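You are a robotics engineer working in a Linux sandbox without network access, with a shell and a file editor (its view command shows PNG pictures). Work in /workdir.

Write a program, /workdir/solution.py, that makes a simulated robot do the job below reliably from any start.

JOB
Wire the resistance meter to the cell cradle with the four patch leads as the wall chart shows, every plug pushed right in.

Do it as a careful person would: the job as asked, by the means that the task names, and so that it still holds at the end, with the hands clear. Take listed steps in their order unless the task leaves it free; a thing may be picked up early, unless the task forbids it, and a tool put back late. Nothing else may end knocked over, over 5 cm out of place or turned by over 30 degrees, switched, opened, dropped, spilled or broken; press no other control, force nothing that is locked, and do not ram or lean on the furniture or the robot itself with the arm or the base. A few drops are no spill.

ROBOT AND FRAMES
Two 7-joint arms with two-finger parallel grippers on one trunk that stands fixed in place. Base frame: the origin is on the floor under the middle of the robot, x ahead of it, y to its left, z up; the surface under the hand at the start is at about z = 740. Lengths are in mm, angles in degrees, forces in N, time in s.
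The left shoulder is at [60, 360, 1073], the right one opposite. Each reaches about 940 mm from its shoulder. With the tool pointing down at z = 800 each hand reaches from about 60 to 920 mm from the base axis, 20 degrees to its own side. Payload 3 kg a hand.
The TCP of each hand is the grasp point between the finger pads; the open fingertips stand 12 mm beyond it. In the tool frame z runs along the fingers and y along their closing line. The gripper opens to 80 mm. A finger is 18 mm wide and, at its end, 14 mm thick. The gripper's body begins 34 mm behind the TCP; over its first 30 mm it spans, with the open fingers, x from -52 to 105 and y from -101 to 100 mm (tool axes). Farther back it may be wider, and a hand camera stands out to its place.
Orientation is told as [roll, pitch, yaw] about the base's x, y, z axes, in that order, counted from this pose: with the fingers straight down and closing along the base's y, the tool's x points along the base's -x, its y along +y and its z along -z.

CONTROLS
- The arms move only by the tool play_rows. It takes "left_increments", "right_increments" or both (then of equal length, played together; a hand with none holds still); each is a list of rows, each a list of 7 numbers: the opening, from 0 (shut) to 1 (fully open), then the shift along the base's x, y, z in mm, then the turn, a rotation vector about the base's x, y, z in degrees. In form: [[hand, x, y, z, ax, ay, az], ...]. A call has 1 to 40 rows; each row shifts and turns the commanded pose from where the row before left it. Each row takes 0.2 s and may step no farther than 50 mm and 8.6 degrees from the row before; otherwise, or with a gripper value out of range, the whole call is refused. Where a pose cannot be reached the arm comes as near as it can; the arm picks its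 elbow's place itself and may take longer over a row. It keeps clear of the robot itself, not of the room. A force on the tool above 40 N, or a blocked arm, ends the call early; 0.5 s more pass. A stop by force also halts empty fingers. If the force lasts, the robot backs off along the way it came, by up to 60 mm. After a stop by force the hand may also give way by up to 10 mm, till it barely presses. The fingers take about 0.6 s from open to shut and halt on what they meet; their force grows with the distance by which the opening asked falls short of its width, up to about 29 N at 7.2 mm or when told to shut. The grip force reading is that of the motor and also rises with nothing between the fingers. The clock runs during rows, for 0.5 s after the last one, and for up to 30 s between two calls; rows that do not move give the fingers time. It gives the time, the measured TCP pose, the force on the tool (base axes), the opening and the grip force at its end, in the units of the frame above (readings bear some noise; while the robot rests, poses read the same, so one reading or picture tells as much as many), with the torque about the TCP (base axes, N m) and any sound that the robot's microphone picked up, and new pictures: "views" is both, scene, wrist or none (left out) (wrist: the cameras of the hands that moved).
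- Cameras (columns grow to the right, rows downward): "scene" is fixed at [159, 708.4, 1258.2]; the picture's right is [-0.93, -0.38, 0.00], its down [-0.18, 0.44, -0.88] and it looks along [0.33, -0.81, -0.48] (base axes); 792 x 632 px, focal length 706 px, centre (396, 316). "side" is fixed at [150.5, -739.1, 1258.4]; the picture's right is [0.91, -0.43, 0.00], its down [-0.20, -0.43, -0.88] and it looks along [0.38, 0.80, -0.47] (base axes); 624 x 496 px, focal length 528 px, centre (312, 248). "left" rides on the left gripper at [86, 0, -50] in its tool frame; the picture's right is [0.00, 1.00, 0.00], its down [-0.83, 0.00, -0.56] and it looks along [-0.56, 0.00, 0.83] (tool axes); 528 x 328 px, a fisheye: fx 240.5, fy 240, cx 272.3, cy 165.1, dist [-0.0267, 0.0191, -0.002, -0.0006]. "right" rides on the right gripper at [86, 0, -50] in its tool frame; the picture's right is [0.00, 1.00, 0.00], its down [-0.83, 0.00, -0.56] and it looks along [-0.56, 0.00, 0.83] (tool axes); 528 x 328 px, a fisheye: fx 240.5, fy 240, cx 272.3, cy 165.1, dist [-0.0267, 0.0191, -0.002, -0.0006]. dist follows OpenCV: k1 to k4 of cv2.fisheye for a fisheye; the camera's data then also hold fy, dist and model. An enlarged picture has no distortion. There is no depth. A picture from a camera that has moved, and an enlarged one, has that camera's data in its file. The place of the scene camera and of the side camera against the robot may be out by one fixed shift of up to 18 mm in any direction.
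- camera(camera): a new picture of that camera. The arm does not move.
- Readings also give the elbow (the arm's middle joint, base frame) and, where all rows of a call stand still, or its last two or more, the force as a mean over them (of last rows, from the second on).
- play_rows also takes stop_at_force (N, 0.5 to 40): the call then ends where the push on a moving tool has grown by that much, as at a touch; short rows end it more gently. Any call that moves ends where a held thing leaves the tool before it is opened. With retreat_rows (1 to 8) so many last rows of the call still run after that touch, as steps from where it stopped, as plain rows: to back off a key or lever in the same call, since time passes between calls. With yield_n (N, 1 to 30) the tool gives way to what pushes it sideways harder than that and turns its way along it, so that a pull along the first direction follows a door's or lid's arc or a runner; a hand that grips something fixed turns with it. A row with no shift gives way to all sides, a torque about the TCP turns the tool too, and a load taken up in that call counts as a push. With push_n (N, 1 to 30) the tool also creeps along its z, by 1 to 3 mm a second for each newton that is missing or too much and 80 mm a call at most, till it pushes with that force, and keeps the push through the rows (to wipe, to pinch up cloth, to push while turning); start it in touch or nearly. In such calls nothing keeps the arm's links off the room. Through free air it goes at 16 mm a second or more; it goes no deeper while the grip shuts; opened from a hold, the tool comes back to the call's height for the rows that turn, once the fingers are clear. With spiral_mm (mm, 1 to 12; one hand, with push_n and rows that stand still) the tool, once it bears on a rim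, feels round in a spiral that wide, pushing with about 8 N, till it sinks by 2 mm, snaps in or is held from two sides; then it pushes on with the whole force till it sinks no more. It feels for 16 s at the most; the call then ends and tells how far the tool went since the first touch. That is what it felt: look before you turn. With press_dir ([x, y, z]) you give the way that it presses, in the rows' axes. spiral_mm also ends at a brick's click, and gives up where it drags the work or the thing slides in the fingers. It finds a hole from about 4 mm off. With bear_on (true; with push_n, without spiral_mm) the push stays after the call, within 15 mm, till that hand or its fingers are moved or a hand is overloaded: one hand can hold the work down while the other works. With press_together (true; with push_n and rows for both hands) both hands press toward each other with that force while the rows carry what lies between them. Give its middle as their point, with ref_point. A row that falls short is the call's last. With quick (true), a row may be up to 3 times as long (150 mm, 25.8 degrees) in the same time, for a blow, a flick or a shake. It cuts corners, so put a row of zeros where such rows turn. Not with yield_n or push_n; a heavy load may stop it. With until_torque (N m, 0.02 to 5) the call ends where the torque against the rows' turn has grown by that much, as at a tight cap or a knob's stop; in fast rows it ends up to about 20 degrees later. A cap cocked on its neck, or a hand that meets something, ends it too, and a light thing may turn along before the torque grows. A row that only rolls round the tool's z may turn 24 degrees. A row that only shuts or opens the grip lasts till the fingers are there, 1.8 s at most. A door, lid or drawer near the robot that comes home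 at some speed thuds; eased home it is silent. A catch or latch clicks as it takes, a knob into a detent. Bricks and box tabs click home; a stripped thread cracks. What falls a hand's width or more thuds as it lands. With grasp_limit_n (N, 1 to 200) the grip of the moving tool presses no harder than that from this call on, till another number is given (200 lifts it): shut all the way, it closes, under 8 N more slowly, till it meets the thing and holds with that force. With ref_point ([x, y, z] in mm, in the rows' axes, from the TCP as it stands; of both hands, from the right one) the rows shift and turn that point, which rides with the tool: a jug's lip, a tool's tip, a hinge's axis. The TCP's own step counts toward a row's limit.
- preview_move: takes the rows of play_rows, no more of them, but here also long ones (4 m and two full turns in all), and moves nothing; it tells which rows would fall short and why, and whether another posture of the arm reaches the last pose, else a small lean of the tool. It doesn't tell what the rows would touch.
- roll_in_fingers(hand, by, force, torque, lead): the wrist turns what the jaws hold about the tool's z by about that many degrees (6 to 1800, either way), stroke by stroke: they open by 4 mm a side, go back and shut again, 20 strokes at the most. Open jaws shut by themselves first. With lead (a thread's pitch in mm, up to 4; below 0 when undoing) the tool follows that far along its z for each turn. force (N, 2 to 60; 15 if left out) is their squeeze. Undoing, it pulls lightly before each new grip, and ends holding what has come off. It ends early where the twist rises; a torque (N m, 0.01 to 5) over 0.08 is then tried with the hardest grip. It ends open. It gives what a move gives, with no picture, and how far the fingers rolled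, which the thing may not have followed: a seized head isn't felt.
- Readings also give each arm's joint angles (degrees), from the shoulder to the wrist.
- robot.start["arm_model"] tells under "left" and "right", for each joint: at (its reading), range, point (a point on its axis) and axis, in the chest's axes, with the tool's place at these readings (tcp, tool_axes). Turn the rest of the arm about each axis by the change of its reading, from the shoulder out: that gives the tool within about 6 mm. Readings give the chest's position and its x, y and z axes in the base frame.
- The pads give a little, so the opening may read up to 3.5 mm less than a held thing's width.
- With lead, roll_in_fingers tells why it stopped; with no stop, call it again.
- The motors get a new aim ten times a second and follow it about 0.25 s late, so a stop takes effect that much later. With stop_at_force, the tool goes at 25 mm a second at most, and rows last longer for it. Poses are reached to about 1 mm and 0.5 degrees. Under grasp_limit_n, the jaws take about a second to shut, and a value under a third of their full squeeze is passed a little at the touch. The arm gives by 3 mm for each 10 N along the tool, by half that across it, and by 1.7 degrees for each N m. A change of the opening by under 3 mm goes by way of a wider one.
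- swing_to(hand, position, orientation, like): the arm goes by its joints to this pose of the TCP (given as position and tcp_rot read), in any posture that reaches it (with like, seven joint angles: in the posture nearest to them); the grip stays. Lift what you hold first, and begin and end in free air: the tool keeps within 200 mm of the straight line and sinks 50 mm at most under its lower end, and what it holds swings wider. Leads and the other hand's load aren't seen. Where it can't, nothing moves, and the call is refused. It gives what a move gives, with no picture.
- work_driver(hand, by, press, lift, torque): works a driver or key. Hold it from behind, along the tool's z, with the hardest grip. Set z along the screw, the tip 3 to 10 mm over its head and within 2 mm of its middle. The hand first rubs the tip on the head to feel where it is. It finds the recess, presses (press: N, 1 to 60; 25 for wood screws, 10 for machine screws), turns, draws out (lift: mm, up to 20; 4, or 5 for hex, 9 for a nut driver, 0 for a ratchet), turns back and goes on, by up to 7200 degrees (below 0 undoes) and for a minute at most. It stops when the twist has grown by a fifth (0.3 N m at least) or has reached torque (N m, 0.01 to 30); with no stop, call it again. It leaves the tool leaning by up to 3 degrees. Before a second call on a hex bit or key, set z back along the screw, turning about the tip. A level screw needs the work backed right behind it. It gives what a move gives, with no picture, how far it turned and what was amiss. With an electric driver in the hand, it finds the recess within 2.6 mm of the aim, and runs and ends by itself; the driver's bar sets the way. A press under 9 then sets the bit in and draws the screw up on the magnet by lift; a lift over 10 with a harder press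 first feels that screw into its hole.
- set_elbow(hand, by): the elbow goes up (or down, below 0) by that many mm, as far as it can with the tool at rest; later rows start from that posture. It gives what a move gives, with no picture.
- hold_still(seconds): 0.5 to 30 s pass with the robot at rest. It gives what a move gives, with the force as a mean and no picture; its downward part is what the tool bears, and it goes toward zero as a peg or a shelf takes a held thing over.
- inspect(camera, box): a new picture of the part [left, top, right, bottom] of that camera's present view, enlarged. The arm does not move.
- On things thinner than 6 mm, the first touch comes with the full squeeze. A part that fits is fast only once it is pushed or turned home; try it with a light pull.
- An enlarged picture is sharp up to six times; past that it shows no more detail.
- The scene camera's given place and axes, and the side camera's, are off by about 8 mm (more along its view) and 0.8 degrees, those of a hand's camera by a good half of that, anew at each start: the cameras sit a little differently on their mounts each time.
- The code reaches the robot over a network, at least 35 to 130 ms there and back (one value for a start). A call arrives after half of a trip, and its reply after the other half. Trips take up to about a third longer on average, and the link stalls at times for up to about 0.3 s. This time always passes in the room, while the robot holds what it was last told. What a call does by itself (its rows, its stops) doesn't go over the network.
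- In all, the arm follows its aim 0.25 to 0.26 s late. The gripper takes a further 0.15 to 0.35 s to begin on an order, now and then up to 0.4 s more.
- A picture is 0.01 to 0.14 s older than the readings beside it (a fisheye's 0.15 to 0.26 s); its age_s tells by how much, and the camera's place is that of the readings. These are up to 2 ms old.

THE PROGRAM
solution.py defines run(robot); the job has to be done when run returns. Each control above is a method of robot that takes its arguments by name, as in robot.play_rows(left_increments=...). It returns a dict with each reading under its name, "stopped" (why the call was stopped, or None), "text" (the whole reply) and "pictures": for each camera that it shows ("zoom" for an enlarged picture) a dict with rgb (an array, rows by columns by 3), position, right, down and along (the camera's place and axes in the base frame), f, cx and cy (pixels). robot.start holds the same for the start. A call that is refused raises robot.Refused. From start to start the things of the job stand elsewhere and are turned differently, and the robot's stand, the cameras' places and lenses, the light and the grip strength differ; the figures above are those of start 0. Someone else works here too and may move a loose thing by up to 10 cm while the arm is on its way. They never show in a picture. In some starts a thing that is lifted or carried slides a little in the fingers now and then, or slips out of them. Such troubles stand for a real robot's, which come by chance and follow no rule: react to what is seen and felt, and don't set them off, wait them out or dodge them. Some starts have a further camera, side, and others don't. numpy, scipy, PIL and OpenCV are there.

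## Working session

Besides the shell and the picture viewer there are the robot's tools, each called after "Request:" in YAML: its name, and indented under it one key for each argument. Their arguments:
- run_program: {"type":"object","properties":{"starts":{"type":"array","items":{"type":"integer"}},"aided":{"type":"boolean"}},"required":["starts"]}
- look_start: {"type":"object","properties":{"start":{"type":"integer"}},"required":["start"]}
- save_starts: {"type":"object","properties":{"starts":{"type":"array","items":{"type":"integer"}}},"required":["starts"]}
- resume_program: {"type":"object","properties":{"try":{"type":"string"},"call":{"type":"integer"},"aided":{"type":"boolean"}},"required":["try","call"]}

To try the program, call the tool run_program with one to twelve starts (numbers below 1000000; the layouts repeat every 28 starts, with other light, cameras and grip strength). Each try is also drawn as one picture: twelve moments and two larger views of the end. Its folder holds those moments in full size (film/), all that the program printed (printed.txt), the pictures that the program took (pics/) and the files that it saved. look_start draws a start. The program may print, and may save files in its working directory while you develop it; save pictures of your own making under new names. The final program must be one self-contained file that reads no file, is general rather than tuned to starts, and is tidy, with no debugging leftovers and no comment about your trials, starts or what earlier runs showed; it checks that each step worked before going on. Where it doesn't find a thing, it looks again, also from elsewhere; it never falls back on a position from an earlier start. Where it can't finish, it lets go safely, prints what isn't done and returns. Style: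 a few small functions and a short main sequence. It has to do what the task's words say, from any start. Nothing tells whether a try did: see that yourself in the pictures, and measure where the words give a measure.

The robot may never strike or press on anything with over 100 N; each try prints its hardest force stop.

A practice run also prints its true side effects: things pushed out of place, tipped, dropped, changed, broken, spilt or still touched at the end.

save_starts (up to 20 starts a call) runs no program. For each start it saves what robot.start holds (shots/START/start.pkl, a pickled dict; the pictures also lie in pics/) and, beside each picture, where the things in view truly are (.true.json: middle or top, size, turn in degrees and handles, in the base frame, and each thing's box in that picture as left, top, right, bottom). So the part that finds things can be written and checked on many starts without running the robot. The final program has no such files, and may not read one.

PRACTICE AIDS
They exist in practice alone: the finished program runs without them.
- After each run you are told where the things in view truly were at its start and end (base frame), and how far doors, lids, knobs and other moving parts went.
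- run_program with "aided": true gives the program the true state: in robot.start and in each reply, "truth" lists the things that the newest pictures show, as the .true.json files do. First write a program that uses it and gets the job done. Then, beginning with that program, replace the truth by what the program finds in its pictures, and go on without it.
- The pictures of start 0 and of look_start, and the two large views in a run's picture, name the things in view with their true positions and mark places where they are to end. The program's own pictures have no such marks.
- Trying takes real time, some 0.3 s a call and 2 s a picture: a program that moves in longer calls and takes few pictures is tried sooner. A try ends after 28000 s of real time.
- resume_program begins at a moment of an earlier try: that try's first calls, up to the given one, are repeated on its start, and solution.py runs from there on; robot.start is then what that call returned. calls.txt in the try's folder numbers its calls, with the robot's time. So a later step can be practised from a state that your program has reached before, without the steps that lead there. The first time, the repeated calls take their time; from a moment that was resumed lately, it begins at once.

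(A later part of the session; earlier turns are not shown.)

```bash
cd /workdir/dev; wc -l p*.py; cat p1_core.py
```

```text
   184 p1_core.py
   126 p2_box.py
   257 p3_see.py
   298 p4_plan.py
   354 p5_act.py
     9 pics.py
  1219 prog.py
  2447 total
"""Wire the resistance meter to the cell cradle with the four patch leads.

Lengths are in mm, angles in degrees, forces in N, all in the base frame.
A hand's pose is (x, y, z, heading, lean): the heading is the way its camera
side faces, and the lean tips the hand back from there.
"""
from contextlib import suppress
from copy import copy
from itertools import chain, islice

import cv2
import numpy as np
from scipy.optimize import least_squares
from scipy.sparse import coo_matrix
from scipy.sparse.csgraph import dijkstra
from scipy.spatial.transform import Rotation

# The wall chart: each lead's socket, counted from the left, on the meter (FORCE+,
# SENSE+, SENSE-, FORCE-; the left hand's box) and on the cradle (A to D; the right hand's).
WIRING = {
    "black": {"left": 3, "right": 0},
    "blue": {"left": 2, "right": 1},
    "yellow": {"left": 1, "right": 2},
    "red": {"left": 0, "right": 3},
}
SIDE = {"left": 1, "right": -1}
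OTHER = {"left": "right", "right": "left"}
TABLE = 740.0
UP = np.array([0.0, 0.0, 1.0])


class Trouble(Exception):
    """A step did not work."""


# ---------------------------------------------------------------- geometry

def towards(heading):
    return np.array([np.cos(np.radians(heading)), np.sin(np.radians(heading)), 0.0])


def heading_of(vector):
    return np.degrees(np.arctan2(vector[..., 1], vector[..., 0]))


def wrap(angle, middle=0.0):
    return (angle - middle + 180) % 360 - 180 + middle


def tool_axes(heading, lean, roll=0.0):
    turn = Rotation.from_euler("xyz", [roll, lean, heading - 180], degrees=True)
    return turn.as_matrix() @ np.diag([-1.0, 1.0, -1.0])


def nearer_hand(point):
    return "left" if point[1] > 0 else "right"


def lattice(*spans):
    """All combinations of the given coordinates, one point a row."""
    return np.stack(np.meshgrid(*spans, indexing="ij"), -1).reshape(-1, len(spans)).astype(float)


class View:
    """An enlarged picture, its camera's place corrected by a mount error."""

    def __init__(self, picture, mount, fingertips=()):
        self.picture, self.fingertips = picture, list(fingertips)
        self.rgb = np.asarray(picture["rgb"], np.float32)
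        given = np.array([picture[k] for k in ("right", "down", "along")], float).T
        given = Rotation.from_matrix(given).as_matrix()
        self.origin = np.array(picture["position"], float) + given @ mount[:3]
        self.axes = given @ Rotation.from_rotvec(mount[3:], degrees=True).as_matrix()
        self.focal = picture["f"]
        self.middle = np.array([picture["cx"], picture["cy"]], float)

    def pixel(self, points):
        local = (points - self.origin) @ self.axes
        return self.middle + self.focal * local[..., :2] / np.maximum(local[..., 2:], 1.0)

    def on_level(self, pixels, height):
        """Where the rays through these pixels meet a level plane."""
        flat = (np.asarray(pixels, float) - self.middle) / self.focal
        rays = np.concatenate([flat, np.ones_like(flat[..., :1])], -1) @ self.axes.T
        return self.origin + rays * (height - self.origin[2]) / rays[..., 2:]

    def sample(self, points, image=None):
        """The picture's values at a grid of points, zero outside it."""
        where = self.pixel(points).astype(np.float32)
        return cv2.remap(self.rgb if image is None else image, where, None, cv2.INTER_LINEAR)


class Arm:
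    """One arm with its gripper and camera; keeps track of the commanded pose."""

    def __init__(self, robot, name):
        self.robot, self.name = robot, name
        self.side = SIDE[name]
        self.reply = robot.start
        self.opening = 80.0
        self.mount = np.zeros(6)
        self.taken_at = None
        self.take_stock()

    def read(self, key):
        return np.array(self.reply[f"{self.name}_{key}"], float)

    @property
    def pose(self):
        _, lean, yaw = self.read("tcp_rot")
        return np.r_[self.read("position"), wrap(yaw + 180, 60 * self.side), lean]

    def take_stock(self):
        """Go on from the measured pose."""
        self.aim, self.roll = self.pose, self.read("tcp_rot")[0]

    def rows(self, poses, step):
        """The rows that lead through the poses, and the last pose in full."""
        rows, last, axes = [], self.aim, tool_axes(*self.aim[3:], self.roll)
        for pose in poses:
            pose = np.r_[pose, last[len(pose):]]
            change = pose - last
            count = int(np.ceil(max(np.linalg.norm(change[:3]) / step, np.hypot(*change[3:]) / 8, 1)))
            for between in np.linspace(last, pose, count + 1)[1:]:
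                turn = Rotation.from_matrix(tool_axes(*between[3:]) @ axes.T).as_rotvec(degrees=True)
                rows.append([self.opening / 80, *change[:3] / count, *turn])
                axes = tool_axes(*between[3:])
            last = pose
        return [[float(v) for v in row] for row in rows], last

    def move(self, *poses, step=40, rest=2, **options):
        """Go through the poses; true if the last one was reached without a stop."""
        rows, goal = self.rows(poses, step)
        rows += [[self.opening / 80, 0, 0, 0, 0, 0, 0]] * rest
        for first in range(0, len(rows), 40):
            part = {f"{self.name}_increments": rows[first:first + 40]}
            self.reply = self.robot.play_rows(**part, **options)
            if self.reply["stopped"]:
                break
        off = np.linalg.norm(self.pose[:3] - goal[:3])
        askew = np.abs(wrap(self.pose[3:] - goal[3:])).max()
        self.aim, self.roll = goal, 0.0
        if self.reply["stopped"] or off > 4 or askew > 3:
            self.take_stock()
        return not self.reply["stopped"] and off < 12 and askew < 5

    def shift(self, change, **options):
        return self.move(self.aim[:len(change)] + change, **options)

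    def settle(self, pose):
        """Go to a pose and take out what is left of the position's error."""
        reached = self.move(pose, stop_at_force=8)
        for _ in range(2):
            miss = pose[:3] - self.pose[:3]
            if reached and np.linalg.norm(miss) > 1.2:
                reached = self.shift(miss, stop_at_force=8)
        return reached

    def untwist(self, joints):
        """Bring the arm back near these joint angles if it has strayed from them; the hand stays."""
        if np.abs(self.read("joint angles") - joints).max() > 35:
            with suppress(self.robot.Refused):
                self.reply = self.robot.swing_to(hand=self.name, position=self.read("position").tolist(),
                                                 orientation=self.read("tcp_rot").tolist(), like=list(joints))
                self.take_stock()

    def press(self, direction, force, **options):
        """Creep along a direction till the tool pushes with this force."""
        self.move(self.aim, push_n=force, press_dir=direction.tolist(), **options)
        self.take_stock()

    def grip(self, opening):
        self.opening = opening
        self.move(self.aim, rest=0)

    def holds(self, width):
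        """Whether the fingers are closed on something of this width."""
        return width - 2.5 < self.read("finger_gap") < width + 1

    def look(self, box):
        reply = self.robot.inspect(camera=self.name, box=list(box))
        tip = lattice([-11, 11], self.opening / 2 + np.array([-2, 18]), [-12, 14])
        fingertips = [self.pose[:3] + tip * [1, side, 1] @ tool_axes(*self.pose[3:]).T for side in (1, -1)]
        return View(reply["pictures"]["zoom"], self.mount, fingertips)
```

```bash
cd /workdir/dev; cat p4_plan.py
```

```text
# ---------------------------------------------------------------- planning

LEAN, GRIP_BACK, OPENING = 34.0, 20.0, 20.0
THICK, THIN = 12.0, 4.0  # the width of a barrel, and of a pin or a cable
HAND_BLOCKS = (  # x, y and z spans in the tool's frame
    ((-26, 26), (-102, 102), (-50, -34)), ((-32, 32), (-102, 102), (-105, -50)),
    ((-52, -26), (-45, 45), (-105, -34)), ((26, 106), (-25, 25), (-100, -36)),
    ((-50, 50), (-50, 50), (-220, -105)), ((-10, 10), (-40, 40), (-34, -8)), ((-9, 9), (-25, 25), (-8, 12)),
)
HAND = np.concatenate([lattice(*(np.linspace(a, b, int(b - a) // 12 + 2) for a, b in block))
                       for block in HAND_BLOCKS])
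# The hand's way in laying a hanging lead down: how far from the plug and how high, in lengths of lead.
LAYING = np.array([[0.08, 0.9], [0.3, 0.82], [0.6, 0.66], [0.8, 0.45], [0.94, 0.21], [1.01, 0.0]])


def hand_fits(pose, heights):
    points = pose[:3] + HAND @ tool_axes(*pose[3:]).T
    return bool((points[:, 2] > look_up(heights, points)).all())


def above(pose, height):
    return pose + [0, 0, height, 0, 0]


def from_shoulder(pose, side):
    """The wrist's place as seen from the shoulder."""
    return pose[:3] - 210 * tool_axes(*pose[3:])[:, 2] - [60, 360 * side, 1073]


def off_shoulder(pose):
    """The pose, moved ahead if it is too close to a shoulder for the arm to fold."""
    least = np.interp(pose[2], [815, 900], [np.interp(pose[4], [0, LEAN], [305, 245]), 310])
    ahead, aside, up = from_shoulder(pose, np.sign(pose[1]))
    return pose + [max(np.sqrt(max(least ** 2 - aside ** 2 - up ** 2, 0)) - ahead, 0), 0, 0, 0, 0]


def in_range(pose, hand):
    return -45 < SIDE[hand] * pose[3] < 165 and np.linalg.norm(from_shoulder(pose, SIDE[hand])) < 760


def route(start, goal, bench):
    """Poses that lead from start to the goal or over it, no higher than needed to clear everything."""
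    heights = bench.heights(10)
    for level in (TABLE, TABLE + 90, TABLE + 150):
        first, last = (np.r_[pose[:2], max(pose[2], level), pose[3:]] for pose in (start, goal))
        change = last - first
        count = int(max(np.linalg.norm(change[:3]) / 38, np.hypot(*change[3:]) / 7.8)) + 2
        way = [off_shoulder(pose) for pose in np.linspace(first, last, count)]
        if all(hand_fits(pose, heights) for pose in way[1:]):
            break
    return way


def grasp_pose(point, heading, lean, gap):
    """The pose in which the fingertips end that far above the table."""
    tips = 12 * np.cos(np.radians(lean)) + 9 * abs(np.sin(np.radians(lean)))
    return np.r_[point[:2], TABLE + tips + gap, heading, lean]


def finger_room(pose, others, half_width=OPENING / 2 + 14):
    """How far the fingertips stay from the other leads as they close."""
    offset = others[:, :2] - pose[:2]
    along = np.abs(offset @ towards(pose[3])[:2]) - 9
    across = np.abs(offset @ towards(pose[3] + 90)[:2]) - half_width
    return (np.hypot(np.maximum(along, 0), np.maximum(across, 0)) - others[:, 2]).min(initial=100)


def caught_at(lead, box):
    """How far behind the box's face a cable passes its feet, and the hand on whose side that is."""
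    offset = lead.cable - box.middle
    inward, leftward = offset @ towards(box.heading), offset @ towards(box.heading + 90)
    depths = {hand: inward[(np.abs(side * leftward - BOX_HALF_WIDTH + 6) < 3) & (inward < BOX_DEPTH)].max(initial=-100)
              for hand, side in SIDE.items()}
    return max(depths.values()), max(depths, key=depths.get)


class Hold:
    """A way to take hold of a lead, that far along it from the plug that is to be moved."""

    def __init__(self, colour, hand, pose, width, plug=None, length=0.0, turned=0.0):
        self.colour, self.hand, self.pose, self.width = colour, hand, pose, width
        self.plug, self.length, self.turned, self.opening = plug, length, turned, OPENING

    def kind(self):
        return self.colour, self.hand, self.width, self.length > PLUG_LENGTH

    def swept(self, distance):
        """This hold, made that much nearer to the robot: the far finger sweeps the plug along as it closes."""
        hold, across = copy(self), towards(self.pose[3] + 90)
        hold.pose = self.pose - np.r_[distance * np.sign(across[0]) * across, 0, 0]
        hold.opening = OPENING + 2 * distance
        return hold

    def room(self, others):
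        return finger_room(self.pose, others, self.opening / 2 + 14)


class Planner:
    """Chooses grasps and places for one lead among the others.

    A step that it offers is the name of a method of Job with its arguments.
    """

    def __init__(self, bench, lead, leads):
        self.bench, self.lead = bench, lead
        self.others = np.concatenate([other.body() for other in leads if other is not lead])
        self.tall = self.others[self.others[:, 3] > 6]
        self.heights = bench.heights(4)

    def usable(self, pose, hand, heights):
        raised = above(pose, 45)
        return (in_range(pose, hand) and SIDE[hand] * pose[1] > -130 and off_shoulder(raised)[0] < raised[0] + 10
                and self.bench.holds(pose, 3) and hand_fits(pose, heights))

    def fitted(self, hold, heights):
        """The hold, swept no farther than is needed for the hand to clear the boxes; None if it cannot."""
        holds = map(hold.swept, (0, 6, 12, 20, 28) if hold.width == THICK else (0,))
        return next((hold for hold in holds if self.usable(hold.pose, hold.hand, heights)), None)

    def untried(self, hold):
        return all(np.abs(hold.pose - pose)[[0, 1, 3, 4]].max() > 6 for pose in self.bench.missed)

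    def plugging_hold(self, end, plug, heights):
        """The hold from which a lying plug can be pushed into its socket, or None."""
        if plug is None:
            return None
        pose = grasp_pose(on_plug(plug, GRIP_BACK), wrap(plug[2], 60 * SIDE[end]), LEAN, 1.2)
        return self.fitted(Hold(self.lead.colour, end, pose, THICK, plug), heights)

    def in_reach(self, heights):
        """The holds for plugging in, by the end, as far as the hand has room for them."""
        holds = {end: self.plugging_hold(end, self.lead.plugs.get(end), heights) for end in self.lead.ends}
        return {end: hold for end, hold in holds.items() if hold}

    def holds_at(self, point, direction, width, heights):
        """The holds that close across the lead at a point."""
        hand = nearer_hand(point)
        turned = 180 * (abs(wrap(direction - 70 * SIDE[hand])) > 90)
        leans, gap = ((15, 30, 0, -15), 1.2) if width == THICK else ((0, 15, -15), 0.2)
        poses = [grasp_pose(point, wrap(direction + turned, 60 * SIDE[hand]), lean, gap) for lean in leans]
        holds = [self.fitted(Hold(self.lead.colour, hand, pose, width, turned=turned), heights) for pose in poses]
        return sorted(filter(None, holds), key=lambda hold: hold.opening)

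    def plug_holds(self, end, width, heights):
        """Holds on a plug's barrel or its pin; the fingertips stay above cables that lie beside it."""
        plug = self.lead.plugs.get(end)
        for back in () if plug is None else (13, 5, 22) if width == THICK else (-10,):
            for hold in self.holds_at(on_plug(plug, back), plug[2], width, heights):
                if hold.room(self.tall) > 1 and finger_room(hold.pose, self.others, 2) > 0:
                    hold.pose = hold.pose if hold.room(self.others) > 2 else above(hold.pose, 2)
                    hold.plug, hold.length = plug, back
                    yield hold

    def cable_holds(self, end):
        cable = self.lead.cable[::SIDE[end]]
        lengths = PLUG_LENGTH + lengths_along(cable)
        for i in range(8, len(cable) - 8, 10):
            if lengths[i] < 400 and cable[i, 2] < TABLE + 4:
                for hold in self.holds_at(cable[i], heading_of(cable[i - 6] - cable[i + 6]), THIN, self.heights)[:1]:
                    hold.length = lengths[i]
                    if hold.room(self.others) > 3:
                        yield hold

    def holds(self, end):
        """The holds by which this plug can be moved: its barrel, the other plug's barrel, or its pin."""
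        yield from self.plug_holds(end, THICK, self.heights)
        for hold in self.plug_holds(OTHER[end], THICK, self.heights):
            hold.length, hold.turned = CABLE_LENGTH + 2 * PLUG_LENGTH - hold.length, 180 - hold.turned
            yield hold
        yield from self.plug_holds(end, THIN, self.heights)

    def can_be_lifted(self, heights):
        return any(hold for end in self.lead.plugs for hold in self.plug_holds(end, THICK, heights))

    def tail(self, end):
        """Where the cable leaves this end's plug; None if that is not seen."""
        if end in self.lead.plugs:
            return on_plug(self.lead.plugs[end], PLUG_LENGTH)
        if end not in self.lead.ends:
            return self.bench.boxes[end].at(-PLUG_LENGTH - 30, self.bench.socket(end, self.lead.colour))
        return None

    def pull(self, end, points, length):
        """How far the other end is drawn along while a place that far from this plug goes by the points.

        Below zero, it is the slack that is left.
        """
        tail, free = self.tail(OTHER[end]), CABLE_LENGTH + PLUG_LENGTH - length
        if tail is None or free < 0:
            return 0.0
        return np.linalg.norm(np.array(points)[:, :3] - tail, axis=1).max() - 0.93 * free

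    def laying_cost(self, end, hold, spot, way):
        """What speaks against laying a plug at a spot: leads close by, a drag, a bent cable, the table's edge."""
        exact, loose = hold.length < PLUG_LENGTH, OTHER[end] in self.lead.ends
        barrel, other, pull = on_plug(spot, GRIP_BACK), self.tail(OTHER[end]), self.pull(end, way, hold.length)
        if pull > 0 and not loose:
            return np.inf
        natural = 90 * SIDE[end] if other is None or hold.length > CABLE_LENGTH else heading_of(barrel - other)
        grasp = np.r_[barrel, spot[2]]
        wants = [(grasp, self.others, 10, 6), (grasp, self.tall, 15, 3)] if exact else [
            (grasp, self.others, 30, 1.5), (grasp, self.tall, 40, 2), (way[-1], self.others, 12, 3), (way[-1], self.tall, 20, 3)]
        cost = sum(weight * max(room - finger_room(pose, things), 0) for pose, things, room, weight in wants)
        cost += max(0.6 * pull, -0.15 * pull * loose) + 0.4 * abs(wrap(spot[2] - natural))
        return cost + 0.03 * np.linalg.norm(way[-1][:2] - hold.pose[:2]) + 0.3 * abs(self.bench.front + 85 - spot[0])

    def laying(self, end, hold, stretch):
        """The hand's way that lifts this plug clear and lays it down in a free place, or None.

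        High up, the hand tips forward so as to reach across.
        """
        side, bench, length = SIDE[end], self.bench, hold.length
        exact, choices = length < PLUG_LENGTH, []
        steps = [(length, 40 if exact else length + 35), (length, 0)]
        if length > 100:
            steps = [(40, min(length + 35, 520)), *(length * LAYING * [stretch, 1])]
        for spot in lattice(np.arange(bench.front + (25 if exact else 65), bench.boxes[end].middle[0] - 50, 10),
                            side * np.arange(0, 440, 15), side * np.array([100, 90, 80, 60, 35, 10])):
            heading = wrap(spot[2] + hold.turned, 60 * SIDE[hold.hand])
            way = [np.r_[on_plug(spot, back)[:2], hold.pose[2] + up, heading, hold.pose[4] - max(up - 100, 0) / 9.5]
                   for back, up in steps]
            if bench.holds(on_plug(spot, -PIN_LENGTH), 20 if exact else 35) and bench.holds(way[-1], 25 if exact else 42):
                choices.append((self.laying_cost(end, hold, spot, way), spot, way))
        later, now = bench.heights(20 if exact else 30), bench.heights(10)
        for cost, spot, way in sorted(choices, key=lambda choice: choice[0]):
            if (cost < np.inf and in_range(way[0], hold.hand) and self.usable(way[-1], hold.hand, now)
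                    and self.plugging_hold(end, spot, later)):
                return way
        return None

    def shifting(self, end, holds=None):
        """Steps that bring this plug to a free place."""
        fresh = (hold for hold in holds or self.holds(end) if self.bench.shifted.count(hold.kind()) < 2)
        for hold in islice(filter(self.untried, fresh), 12):
            way = self.laying(end, hold, 1.0) or self.laying(end, hold, 0.9)
            if way:
                yield "shift_plug", hold, way

    def unhooking(self):
        """Steps that free the cable from behind or under a box's feet."""
        box = max(self.bench.boxes.values(), key=lambda box: caught_at(self.lead, box))
        depth, end = caught_at(self.lead, box)
        if depth > (-10 if self.lead.colour in self.bench.snagged else 7):
            holds = (hold for hold in chain(self.holds(end), self.cable_holds(end)) if hold.length < 150)
            for _, hold, way in self.shifting(end, holds):
                if hold.hand == end:
                    yield "unhook", box, hold, way

    def plugging(self):
        """Steps towards plugging this lead in, once both ends are in reach; the end that drags the other least first."""
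        def drag(end):
            before = self.bench.boxes[end].at(-110, self.bench.socket(end, self.lead.colour))
            return self.pull(end, [before], GRIP_BACK)

        holds = self.in_reach(self.heights)
        shifts = [next(self.shifting(end), None) for end in self.lead.ends if end not in holds]
        yield from sorted(filter(None, shifts), key=lambda step: -step[1].length)
        for end in [] if shifts else sorted(holds, key=drag):
            if holds[end].room(self.others) > 0.5 and self.untried(holds[end]):
                yield "plug_in", holds[end]
            yield from self.shifting(end)
        if len(self.lead.ends) == 1:
            yield "unplug", OTHER[self.lead.ends[0]], self.lead.colour

    def nudging(self):
        """Steps that push a plug back by its pin, so that the one beside it comes free."""
        for plug in self.lead.plugs.values():
            crowded = finger_room(np.r_[on_plug(plug, GRIP_BACK), plug[2]], self.tall) < 2
            for aside in (12, -12) if crowded else ():
                for hold in self.holds_at(on_plug(plug, -36) + aside * towards(plug[2] + 90), plug[2], THIN, self.heights):
                    way = np.linspace(hold.pose, hold.pose - np.r_[54 * towards(plug[2]), 0, 0], 4) + [0, 0, 1.3, 0, 0]
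                    rooms = [finger_room(place, self.tall, 16) for place in way] + [finger_room(way[0], self.others, 16)]
                    if min(rooms) > 0 and self.usable(way[-1], hold.hand, self.heights):
                        yield "nudge", hold.hand, way

    def urgency(self, planners):
        """Sorts the leads: the one begun, then those that lie handy and leave the others so."""
        after = self.bench.heights(4, self.lead.colour)
        others = [other for other in planners if other is not self]
        cut_off = sum(other.can_be_lifted(self.heights) and not other.can_be_lifted(after) for other in others)
        covered = sum(len(other.in_reach(self.heights)) - len(other.in_reach(after)) for other in others)
        holds = self.in_reach(self.heights).values()
        handy = len(holds) + 0.6 * sum(hold.room(self.others) > 0.5 for hold in holds)
        return len(self.lead.ends), cut_off, 0.5 * covered - handy


def next_steps(bench, leads):
    """What could be done next, the best first."""
    planners = [Planner(bench, lead, leads) for lead in leads if lead.ends]
    planners = sorted(planners, key=lambda planner: planner.urgency(planners))
    for offer in (Planner.unhooking, Planner.plugging, Planner.nudging):
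        for planner in planners:
            yield from offer(planner)
    for planner in planners:
        for end in planner.lead.ends:
            yield from planner.shifting(end, planner.cable_holds(end))
```

```bash
cd /workdir/dev; cat p5_act.py
```

```text
# ------------------------------------------------------------------ acting

WIDE_BOX, FACE_BOX, HOVER_BOX = (112, 10, 432, 230), (132, 0, 412, 170), (182, 100, 362, 280)
SURVEY_POSES = ((405, 200, 1000, 0, 14), (420, 290, 1030, 20, 16), (430, 150, 1060, 0, 14))
SURVEY_JOINTS = (32, -33, -10, 163, -21, 38, -136)
FACE_POSES = ((-135, 0, 845, 0, 34), (-105, -90, 830, 35, 45), (-110, 50, 830, -25, 25), (-110, 0, 802, 0, 34))
HELD_HEIGHT = SOCKET_HEIGHT + 10  # of the TCP, when the plug in the fingers is level with the sockets


class Job:
    """The two arms at the bench."""

    def __init__(self, robot):
        self.bench = Bench()
        self.arms = {hand: Arm(robot, hand) for hand in SIDE}
        self.calibrated, self.doubted, self.pushes = False, set(), 0

    def travel(self, arm, goal, step=40, **options):
        """Go to a pose over whatever is in the way, and come down on it with care."""
        way, goal = route(arm.aim, goal, self.bench), off_shoulder(goal)
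        reached = arm.move(*way, step=step, **options)
        if reached and way[-1][2] > goal[2] + 1:
            reached = arm.move(goal, stop_at_force=8)
        if not reached:
            raise Trouble(f"the {arm.name} hand did not get to {np.round(goal[:3])}")

    def work_with(self, hand):
        """Move the other arm well off to its own side, and give this one."""
        other = self.arms[OTHER[hand]]
        goal = np.array([400, 610 * other.side, 950, 60 * other.side, 20], float)
        if np.linalg.norm(other.aim - goal) > 10:
            other.move(*route(other.aim, goal, self.bench), rest=0)
        return self.arms[hand]

    def look_down(self, arm, attempt=0):
        """A hand's view of its half of the table."""
        goal = np.multiply(SURVEY_POSES[attempt % len(SURVEY_POSES)], [1, arm.side, 1, arm.side, 1])
        arm.opening = 80
        if np.linalg.norm(arm.aim - goal) > 10:
            known = all(box.middle is not None for box in self.bench.boxes.values())
            if arm.move(*(route(arm.aim, goal, self.bench) if known else [goal])):
                arm.untwist(SURVEY_JOINTS)

    def overview(self, attempt=0):
        for arm in sorted(self.arms.values(), key=lambda arm: arm.side * arm.aim[1]):
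            self.look_down(arm, attempt)
        return [arm.look(WIDE_BOX) for arm in self.arms.values()]

    def spot_cradle(self):
        """Place the cradle roughly; gives the views of the table."""
        for attempt in range(3):
            views = self.overview(attempt)
            if any(spot_cradle(view, self.bench.boxes["right"]) for view in views[::-1]):
                return views
        raise Trouble("the cell cradle is not to be seen")

    def spot_meter(self):
        """Place the meter roughly; it is looked for to the left of the cradle."""
        (meter, cradle), arm = self.bench.boxes.values(), self.arms["left"]
        for leftward in (250, 150, 350):
            arm.move([max(cradle.middle[0] - 130, 345), cradle.middle[1] + leftward, 900, 0, LEAN])
            if spot_meter(arm.look(FACE_BOX), meter):
                return
        raise Trouble("the meter is not to be seen")

    def sight_sockets(self, hand, wanted):
        """Look at a box's open sockets from several sides, till that many views have shown them."""
        arm, box, sightings = self.work_with(hand), self.bench.boxes[hand], []
        for inward, aside, height, turn, lean in 2 * FACE_POSES:
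            pose = np.r_[box.at(inward, arm.side * aside, height), box.heading + arm.side * turn, lean]
            arm.move(*route(arm.aim, pose, self.bench), rest=3)
            view = arm.look(FACE_BOX)
            pixels = find_sockets(view, box, self.bench.open_sockets(hand))
            sightings += [] if pixels is None else [(view, pixels)]
            if len(sightings) == wanted:
                return sightings
        raise Trouble(f"the sockets of the {box.name} are not to be made out")

    def calibrate(self):
        """Find both boxes, calibrating the hand cameras on their sockets, and the table's edges."""
        views = self.spot_cradle()
        self.spot_meter()
        for hand, box in self.bench.boxes.items():
            if fit_mount(self.arms[hand], box, self.sight_sockets(hand, 4)) > 1.5:
                raise Trouble(f"the {box.name} moved while it was looked at")
        self.bench.learn_edges(*(View(view.picture, arm.mount) for view, arm in zip(views, self.arms.values())))
        self.calibrated = True

    def find_again(self):
        """Find the boxes that may have moved."""
        for hand, box in self.bench.boxes.items():
            if box in self.doubted and hand == "right":
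                self.spot_cradle()
            if box in self.doubted and len(self.bench.open_sockets(hand)):
                self.sight_sockets(hand, 2)
            self.doubted.discard(box)

    def touch(self, arm, box, pose):
        """From a pose close in front of a box, set the fingertips against it; it may move from then on."""
        arm.opening = 3
        self.doubted.add(box)
        self.travel(arm, pose)
        if arm.shift(34 * towards(box.heading), step=2, stop_at_force=3):
            raise Trouble(f"the {box.name} is not where it was")

    def back_cradle(self):
        """Slide the cradle back to the rail that the meter stands against, so that it cannot give way."""
        meter, cradle = self.bench.boxes.values()
        inward = towards(meter.heading)
        left, right = np.maximum((meter.middle - cradle.at(0, [90, -90])) @ inward, 0)
        if max(left, right) < 5 or self.pushes == 3 or len(self.bench.open_sockets("right")) < 4:
            return False
        self.pushes += 1
        arm = self.work_with("right")
        aside = 70 * (left - right) / (left + right)
        self.touch(arm, cradle, np.r_[cradle.at(-40, aside, TABLE + 42), cradle.heading, LEAN])
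        for _ in range(12):
            before = arm.pose[:3]
            arm.press(inward, 20, rest=8)
            if (arm.pose[:3] - before) @ inward < 0.7:
                break
        arm.shift(-45 * inward, step=15)
        return True

    def take(self, hold):
        """Look closely at the place of a hold, go down on it and close the fingers; on thin things only lightly."""
        arm, pose = self.work_with(hold.hand), hold.pose
        self.bench.missed.append(pose)
        arm.opening = max(hold.opening, 60)
        self.travel(arm, above(pose, 55))
        if hold.plug is not None and pose[4] >= 0:
            near = [plug for plug in Sight([arm.look(HOVER_BOX)], self.bench).plugs(hold.colour)
                    if np.linalg.norm(plug[:2] - hold.plug[:2]) < 10 and abs(wrap(plug[2] - hold.plug[2])) < 15]
            if not near:
                raise Trouble(f"the {hold.colour} plug is not where it was")
            turn = wrap(near[0][2] - hold.plug[2])
            offset = Rotation.from_euler("z", turn, degrees=True).apply(pose[:3] - on_plug(hold.plug, 0))
            pose = np.r_[on_plug(near[0], 0) + offset, pose[3] + turn, pose[4]]
        arm.opening = hold.opening
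        if arm.settle(above(pose, 15)):
            arm.shift([0, 0, pose[2] - arm.pose[2]], step=1.5, stop_at_force=5)
        if arm.pose[2] > pose[2] + 3:
            raise Trouble(f"the fingers were stopped above the {hold.colour} lead")
        arm.grip(max(hold.width - 4, 2))
        if not arm.holds(hold.width):
            raise Trouble(f"the fingers closed to {arm.read('finger_gap')} mm on the {hold.colour} lead")
        if hold.width == THICK:
            arm.grip(0)
        self.bench.missed.pop()
        arm.taken_at = pose
        return arm

    def carry(self, arm, hold, goal):
        """Lift what the hand holds and take it slowly to a pose; ends if the lead catches."""
        self.bench.snagged.add(hold.colour)
        arm.move(off_shoulder(above(arm.aim, max(TABLE + 60 - arm.aim[2], 0))), stop_at_force=6, rest=0)
        self.travel(arm, goal, stop_at_force=6, rest=3)
        if not arm.holds(hold.width):
            arm.taken_at = None
            raise Trouble(f"the {hold.colour} lead slipped out of the fingers")
        self.bench.snagged.remove(hold.colour)

    def put_down(self, arm, pose):
        arm.move(above(pose, 15), stop_at_force=6, rest=0)
        arm.move(above(pose, 1), step=3, stop_at_force=4)
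        arm.grip(OPENING)
        arm.taken_at = None
        arm.shift([0, 0, 50], step=20, rest=0)

    def lay_down(self, arm, hold, way):
        """Lift a lead till its plug hangs clear and lay it out; let go only with that plug on the table.

        A whole lead is first drawn out from under the others, towards the hand's own side.
        """
        whole = hold.length > CABLE_LENGTH
        for _ in range(3):
            self.carry(arm, hold, np.r_[way[0][0], 330 * arm.side, way[0][2:]] if whole else way[0])
            arm.move(*map(off_shoulder, way[:-1]), above(way[-1], 30), step=15)
            if not whole:
                break
            watcher = self.arms[OTHER[arm.name]]
            self.look_down(watcher)
            plugs = Sight([watcher.look(WIDE_BOX)], self.bench).plugs(hold.colour)
            if any(np.linalg.norm(plug[:2] - arm.aim[:2]) > 100 for plug in plugs):
                break
            self.work_with(arm.name)
        self.put_down(arm, way[-1])

    def shift_plug(self, hold, way):
        arm = self.take(hold)
        self.bench.shifted.append(hold.kind())
        self.lay_down(arm, hold, way)

    def nudge(self, hand, way):
        """Sweep the fingertips along a way just above the table."""
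        arm = self.work_with(hand)
        arm.opening = 3
        self.travel(arm, above(way[0], 30))
        if arm.settle(above(way[0], 15)) and arm.move(way[0], step=1.5, stop_at_force=4):
            arm.move(way[-1], step=3, stop_at_force=4)
        arm.shift([0, 0, 50], step=10)
        self.bench.missed, self.bench.shifted = [], []

    def unhook(self, box, hold, way):
        """Tip a box back against its rail with one hand; the other draws the cable out from under its feet."""
        arm, helper, inward = self.take(hold), self.arms[OTHER[hold.hand]], towards(box.heading)
        self.bench.shifted.append(hold.kind())
        place = box.at(box.lever - 36, 49 * helper.side, TABLE + 109)
        self.touch(helper, box, np.r_[place, box.heading + 90 * helper.side, -8])
        freed = helper.shift(21 * inward + 15 * UP, step=2, stop_at_force=33)
        front = off_shoulder(np.r_[box.middle[0] - 200, above(arm.aim, 30)[1:]])
        freed = freed and arm.move(arm.aim + [-15, 0, 14, 0, 0], front, stop_at_force=6)
        self.probe()
        helper.move(place, step=2)
        self.work_with(arm.name)
        if not freed:
            raise Trouble(f"the {hold.colour} lead is caught under the {box.name}")
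        self.lay_down(arm, hold, way)

    def probe(self):
        self.arms["left"].robot.camera(camera="scene")

    def push_home(self, arm, box, socket, **options):
        """Push the held plug in, harder if it sticks on the way; true if it snapped home."""
        inward = towards(box.heading)
        for force in (16, 21, 26):
            arm.press(inward, force, **options)
            print("push", box.name, "snap" in arm.reply["text"], round((socket - arm.pose[:3]) @ inward - GRIP_BACK, 1))
            if "snap" in arm.reply["text"]:
                return True
            if (socket - arm.pose[:3]) @ inward > GRIP_BACK + PIN_LENGTH - 5:
                arm.shift(-50 * inward, step=5)
                raise Trouble(f"a plug does not go into the {box.name}")
            options = {"rest": 10}
        return False

    def withdraw(self, arm, box):
        arm.shift(-2 * towards(box.heading), rest=0)
        arm.grip(OPENING)
        arm.taken_at = None
        arm.shift(-25 * towards(box.heading) + 40 * UP, step=20, rest=0)

    def plug_in(self, hold):
        box, place = self.bench.boxes[hold.hand], self.bench.socket(hold.hand, hold.colour)
        arm, inward = self.take(hold), towards(box.heading)
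        self.carry(arm, hold, np.r_[box.at(-110, place, HELD_HEIGHT + 22), box.heading, LEAN])
        socket = find_socket(arm.look(FACE_BOX), box, place)
        if socket is None:
            self.doubted.add(box)
            raise Trouble(f"the {box.name} is not where it was")
        ready = np.r_[(socket - (GRIP_BACK + PIN_LENGTH + 8) * inward)[:2], HELD_HEIGHT, box.heading, LEAN]
        arm.move(np.r_[ready[:3] - 25 * inward + 12 * UP], stop_at_force=6, rest=0)
        if not arm.settle(ready):
            raise Trouble(f"the {hold.colour} plug is held up in front of the {box.name}")
        snapped = self.push_home(arm, box, socket, spiral_mm=7)
        self.withdraw(arm, box)
        self.bench.plugged.add((hold.hand, hold.colour))
        self.bench.missed, self.bench.shifted = [], []
        if not snapped:
            self.press_again(hold.hand, hold.colour, 3)

    def take_plugged(self, hand, colour, out):
        """Take hold of a plug that sticks in its socket."""
        arm, box = self.work_with(hand), self.bench.boxes[hand]
        pose = np.r_[box.at(-GRIP_BACK - out, self.bench.socket(hand, colour), HELD_HEIGHT), box.heading, LEAN]
        arm.opening = OPENING
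        self.travel(arm, above(pose, 40) - np.r_[25 * towards(box.heading), 0, 0])
        if arm.settle(pose):
            arm.grip(0)
        if not arm.holds(THICK):
            raise Trouble(f"the fingers missed the {colour} plug in the {box.name}")
        return arm, box

    def press_again(self, hand, colour, out):
        arm, box = self.take_plugged(hand, colour, out)
        self.push_home(arm, box, box.at(0, self.bench.socket(hand, colour)), rest=15)
        self.withdraw(arm, box)

    def unplug(self, hand, colour):
        """Take a plug out again and lay it down, so that the whole lead can be lifted."""
        arm, box = self.take_plugged(hand, colour, 0)
        self.bench.plugged.remove((hand, colour))
        arm.shift(-40 * towards(box.heading), step=5)
        arm.taken_at = grasp_pose(box.at(-150, 130 * arm.side), box.heading + 50 * arm.side, LEAN, 3)
        self.let_go()

    def let_go(self):
        """Lay back whatever a hand still holds, and lift the hands clear."""
        for arm in self.arms.values():
            if arm.taken_at is not None:
                arm.move(*route(arm.aim, above(arm.taken_at, 45), self.bench), stop_at_force=10)
                self.put_down(arm, arm.taken_at)
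            elif arm.aim[2] < HELD_HEIGHT + 15:
                arm.grip(max(arm.opening, OPENING))
                arm.shift([0, 0, 50], step=20)

    def survey(self):
        """The leads as they lie now, and the plugs that are not right in; looks again if a plug is not seen."""
        for attempt in range(3):
            sight = Sight(self.overview(attempt), self.bench)
            cradle = copy(self.bench.boxes["right"])
            if spot_cradle(sight.views[1], cradle):
                moved = np.linalg.norm(cradle.middle - self.bench.boxes["right"].middle)
                print("cell", round(moved, 1))
                if moved > 9:
                    self.doubted.add(self.bench.boxes["right"])
                    raise Trouble("the cradle has been moved")
            outs = {plug: sight.sticks_out(*plug) for plug in self.bench.plugged}
            print("outs", outs)
            leads = [sight.lead(colour) for colour in WIRING]
            if None not in outs.values() and all(len(lead.plugs) == len(lead.ends) for lead in leads):
                break
        gone = {plug for plug, out in outs.items() if out is None}
        if gone:
            self.bench.plugged -= gone
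            raise Trouble("a plug has come out")
        return leads, [(*plug, out) for plug, out in outs.items() if out > 4]

    def work(self):
        """Look, and do the next thing that is needed; true if nothing is."""
        if not self.calibrated:
            self.calibrate()
        self.find_again()
        if self.back_cradle():
            return False
        leads, proud = self.survey()
        if proud:
            self.press_again(*proud[0])
        elif any(lead.ends for lead in leads):
            step, *arguments = next(next_steps(self.bench, leads), [None])
            if step is None:
                self.bench.missed, self.bench.shifted = [], []
                raise Trouble("no lead can be taken")
            getattr(self, step)(*arguments)
        else:
            return True
        return False


def run(robot):
    job = Job(robot)
    for _ in range(44):
        try:
            if job.work():
                return
        except (Trouble, robot.Refused) as trouble:
            print(trouble)
            job.let_go()
    for arm in job.arms.values():
        job.look_down(arm)
    print("Not done:", [(job.bench.boxes[hand].name, colour) for hand in SIDE for colour in WIRING
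                        if (hand, colour) not in job.bench.plugged])
```

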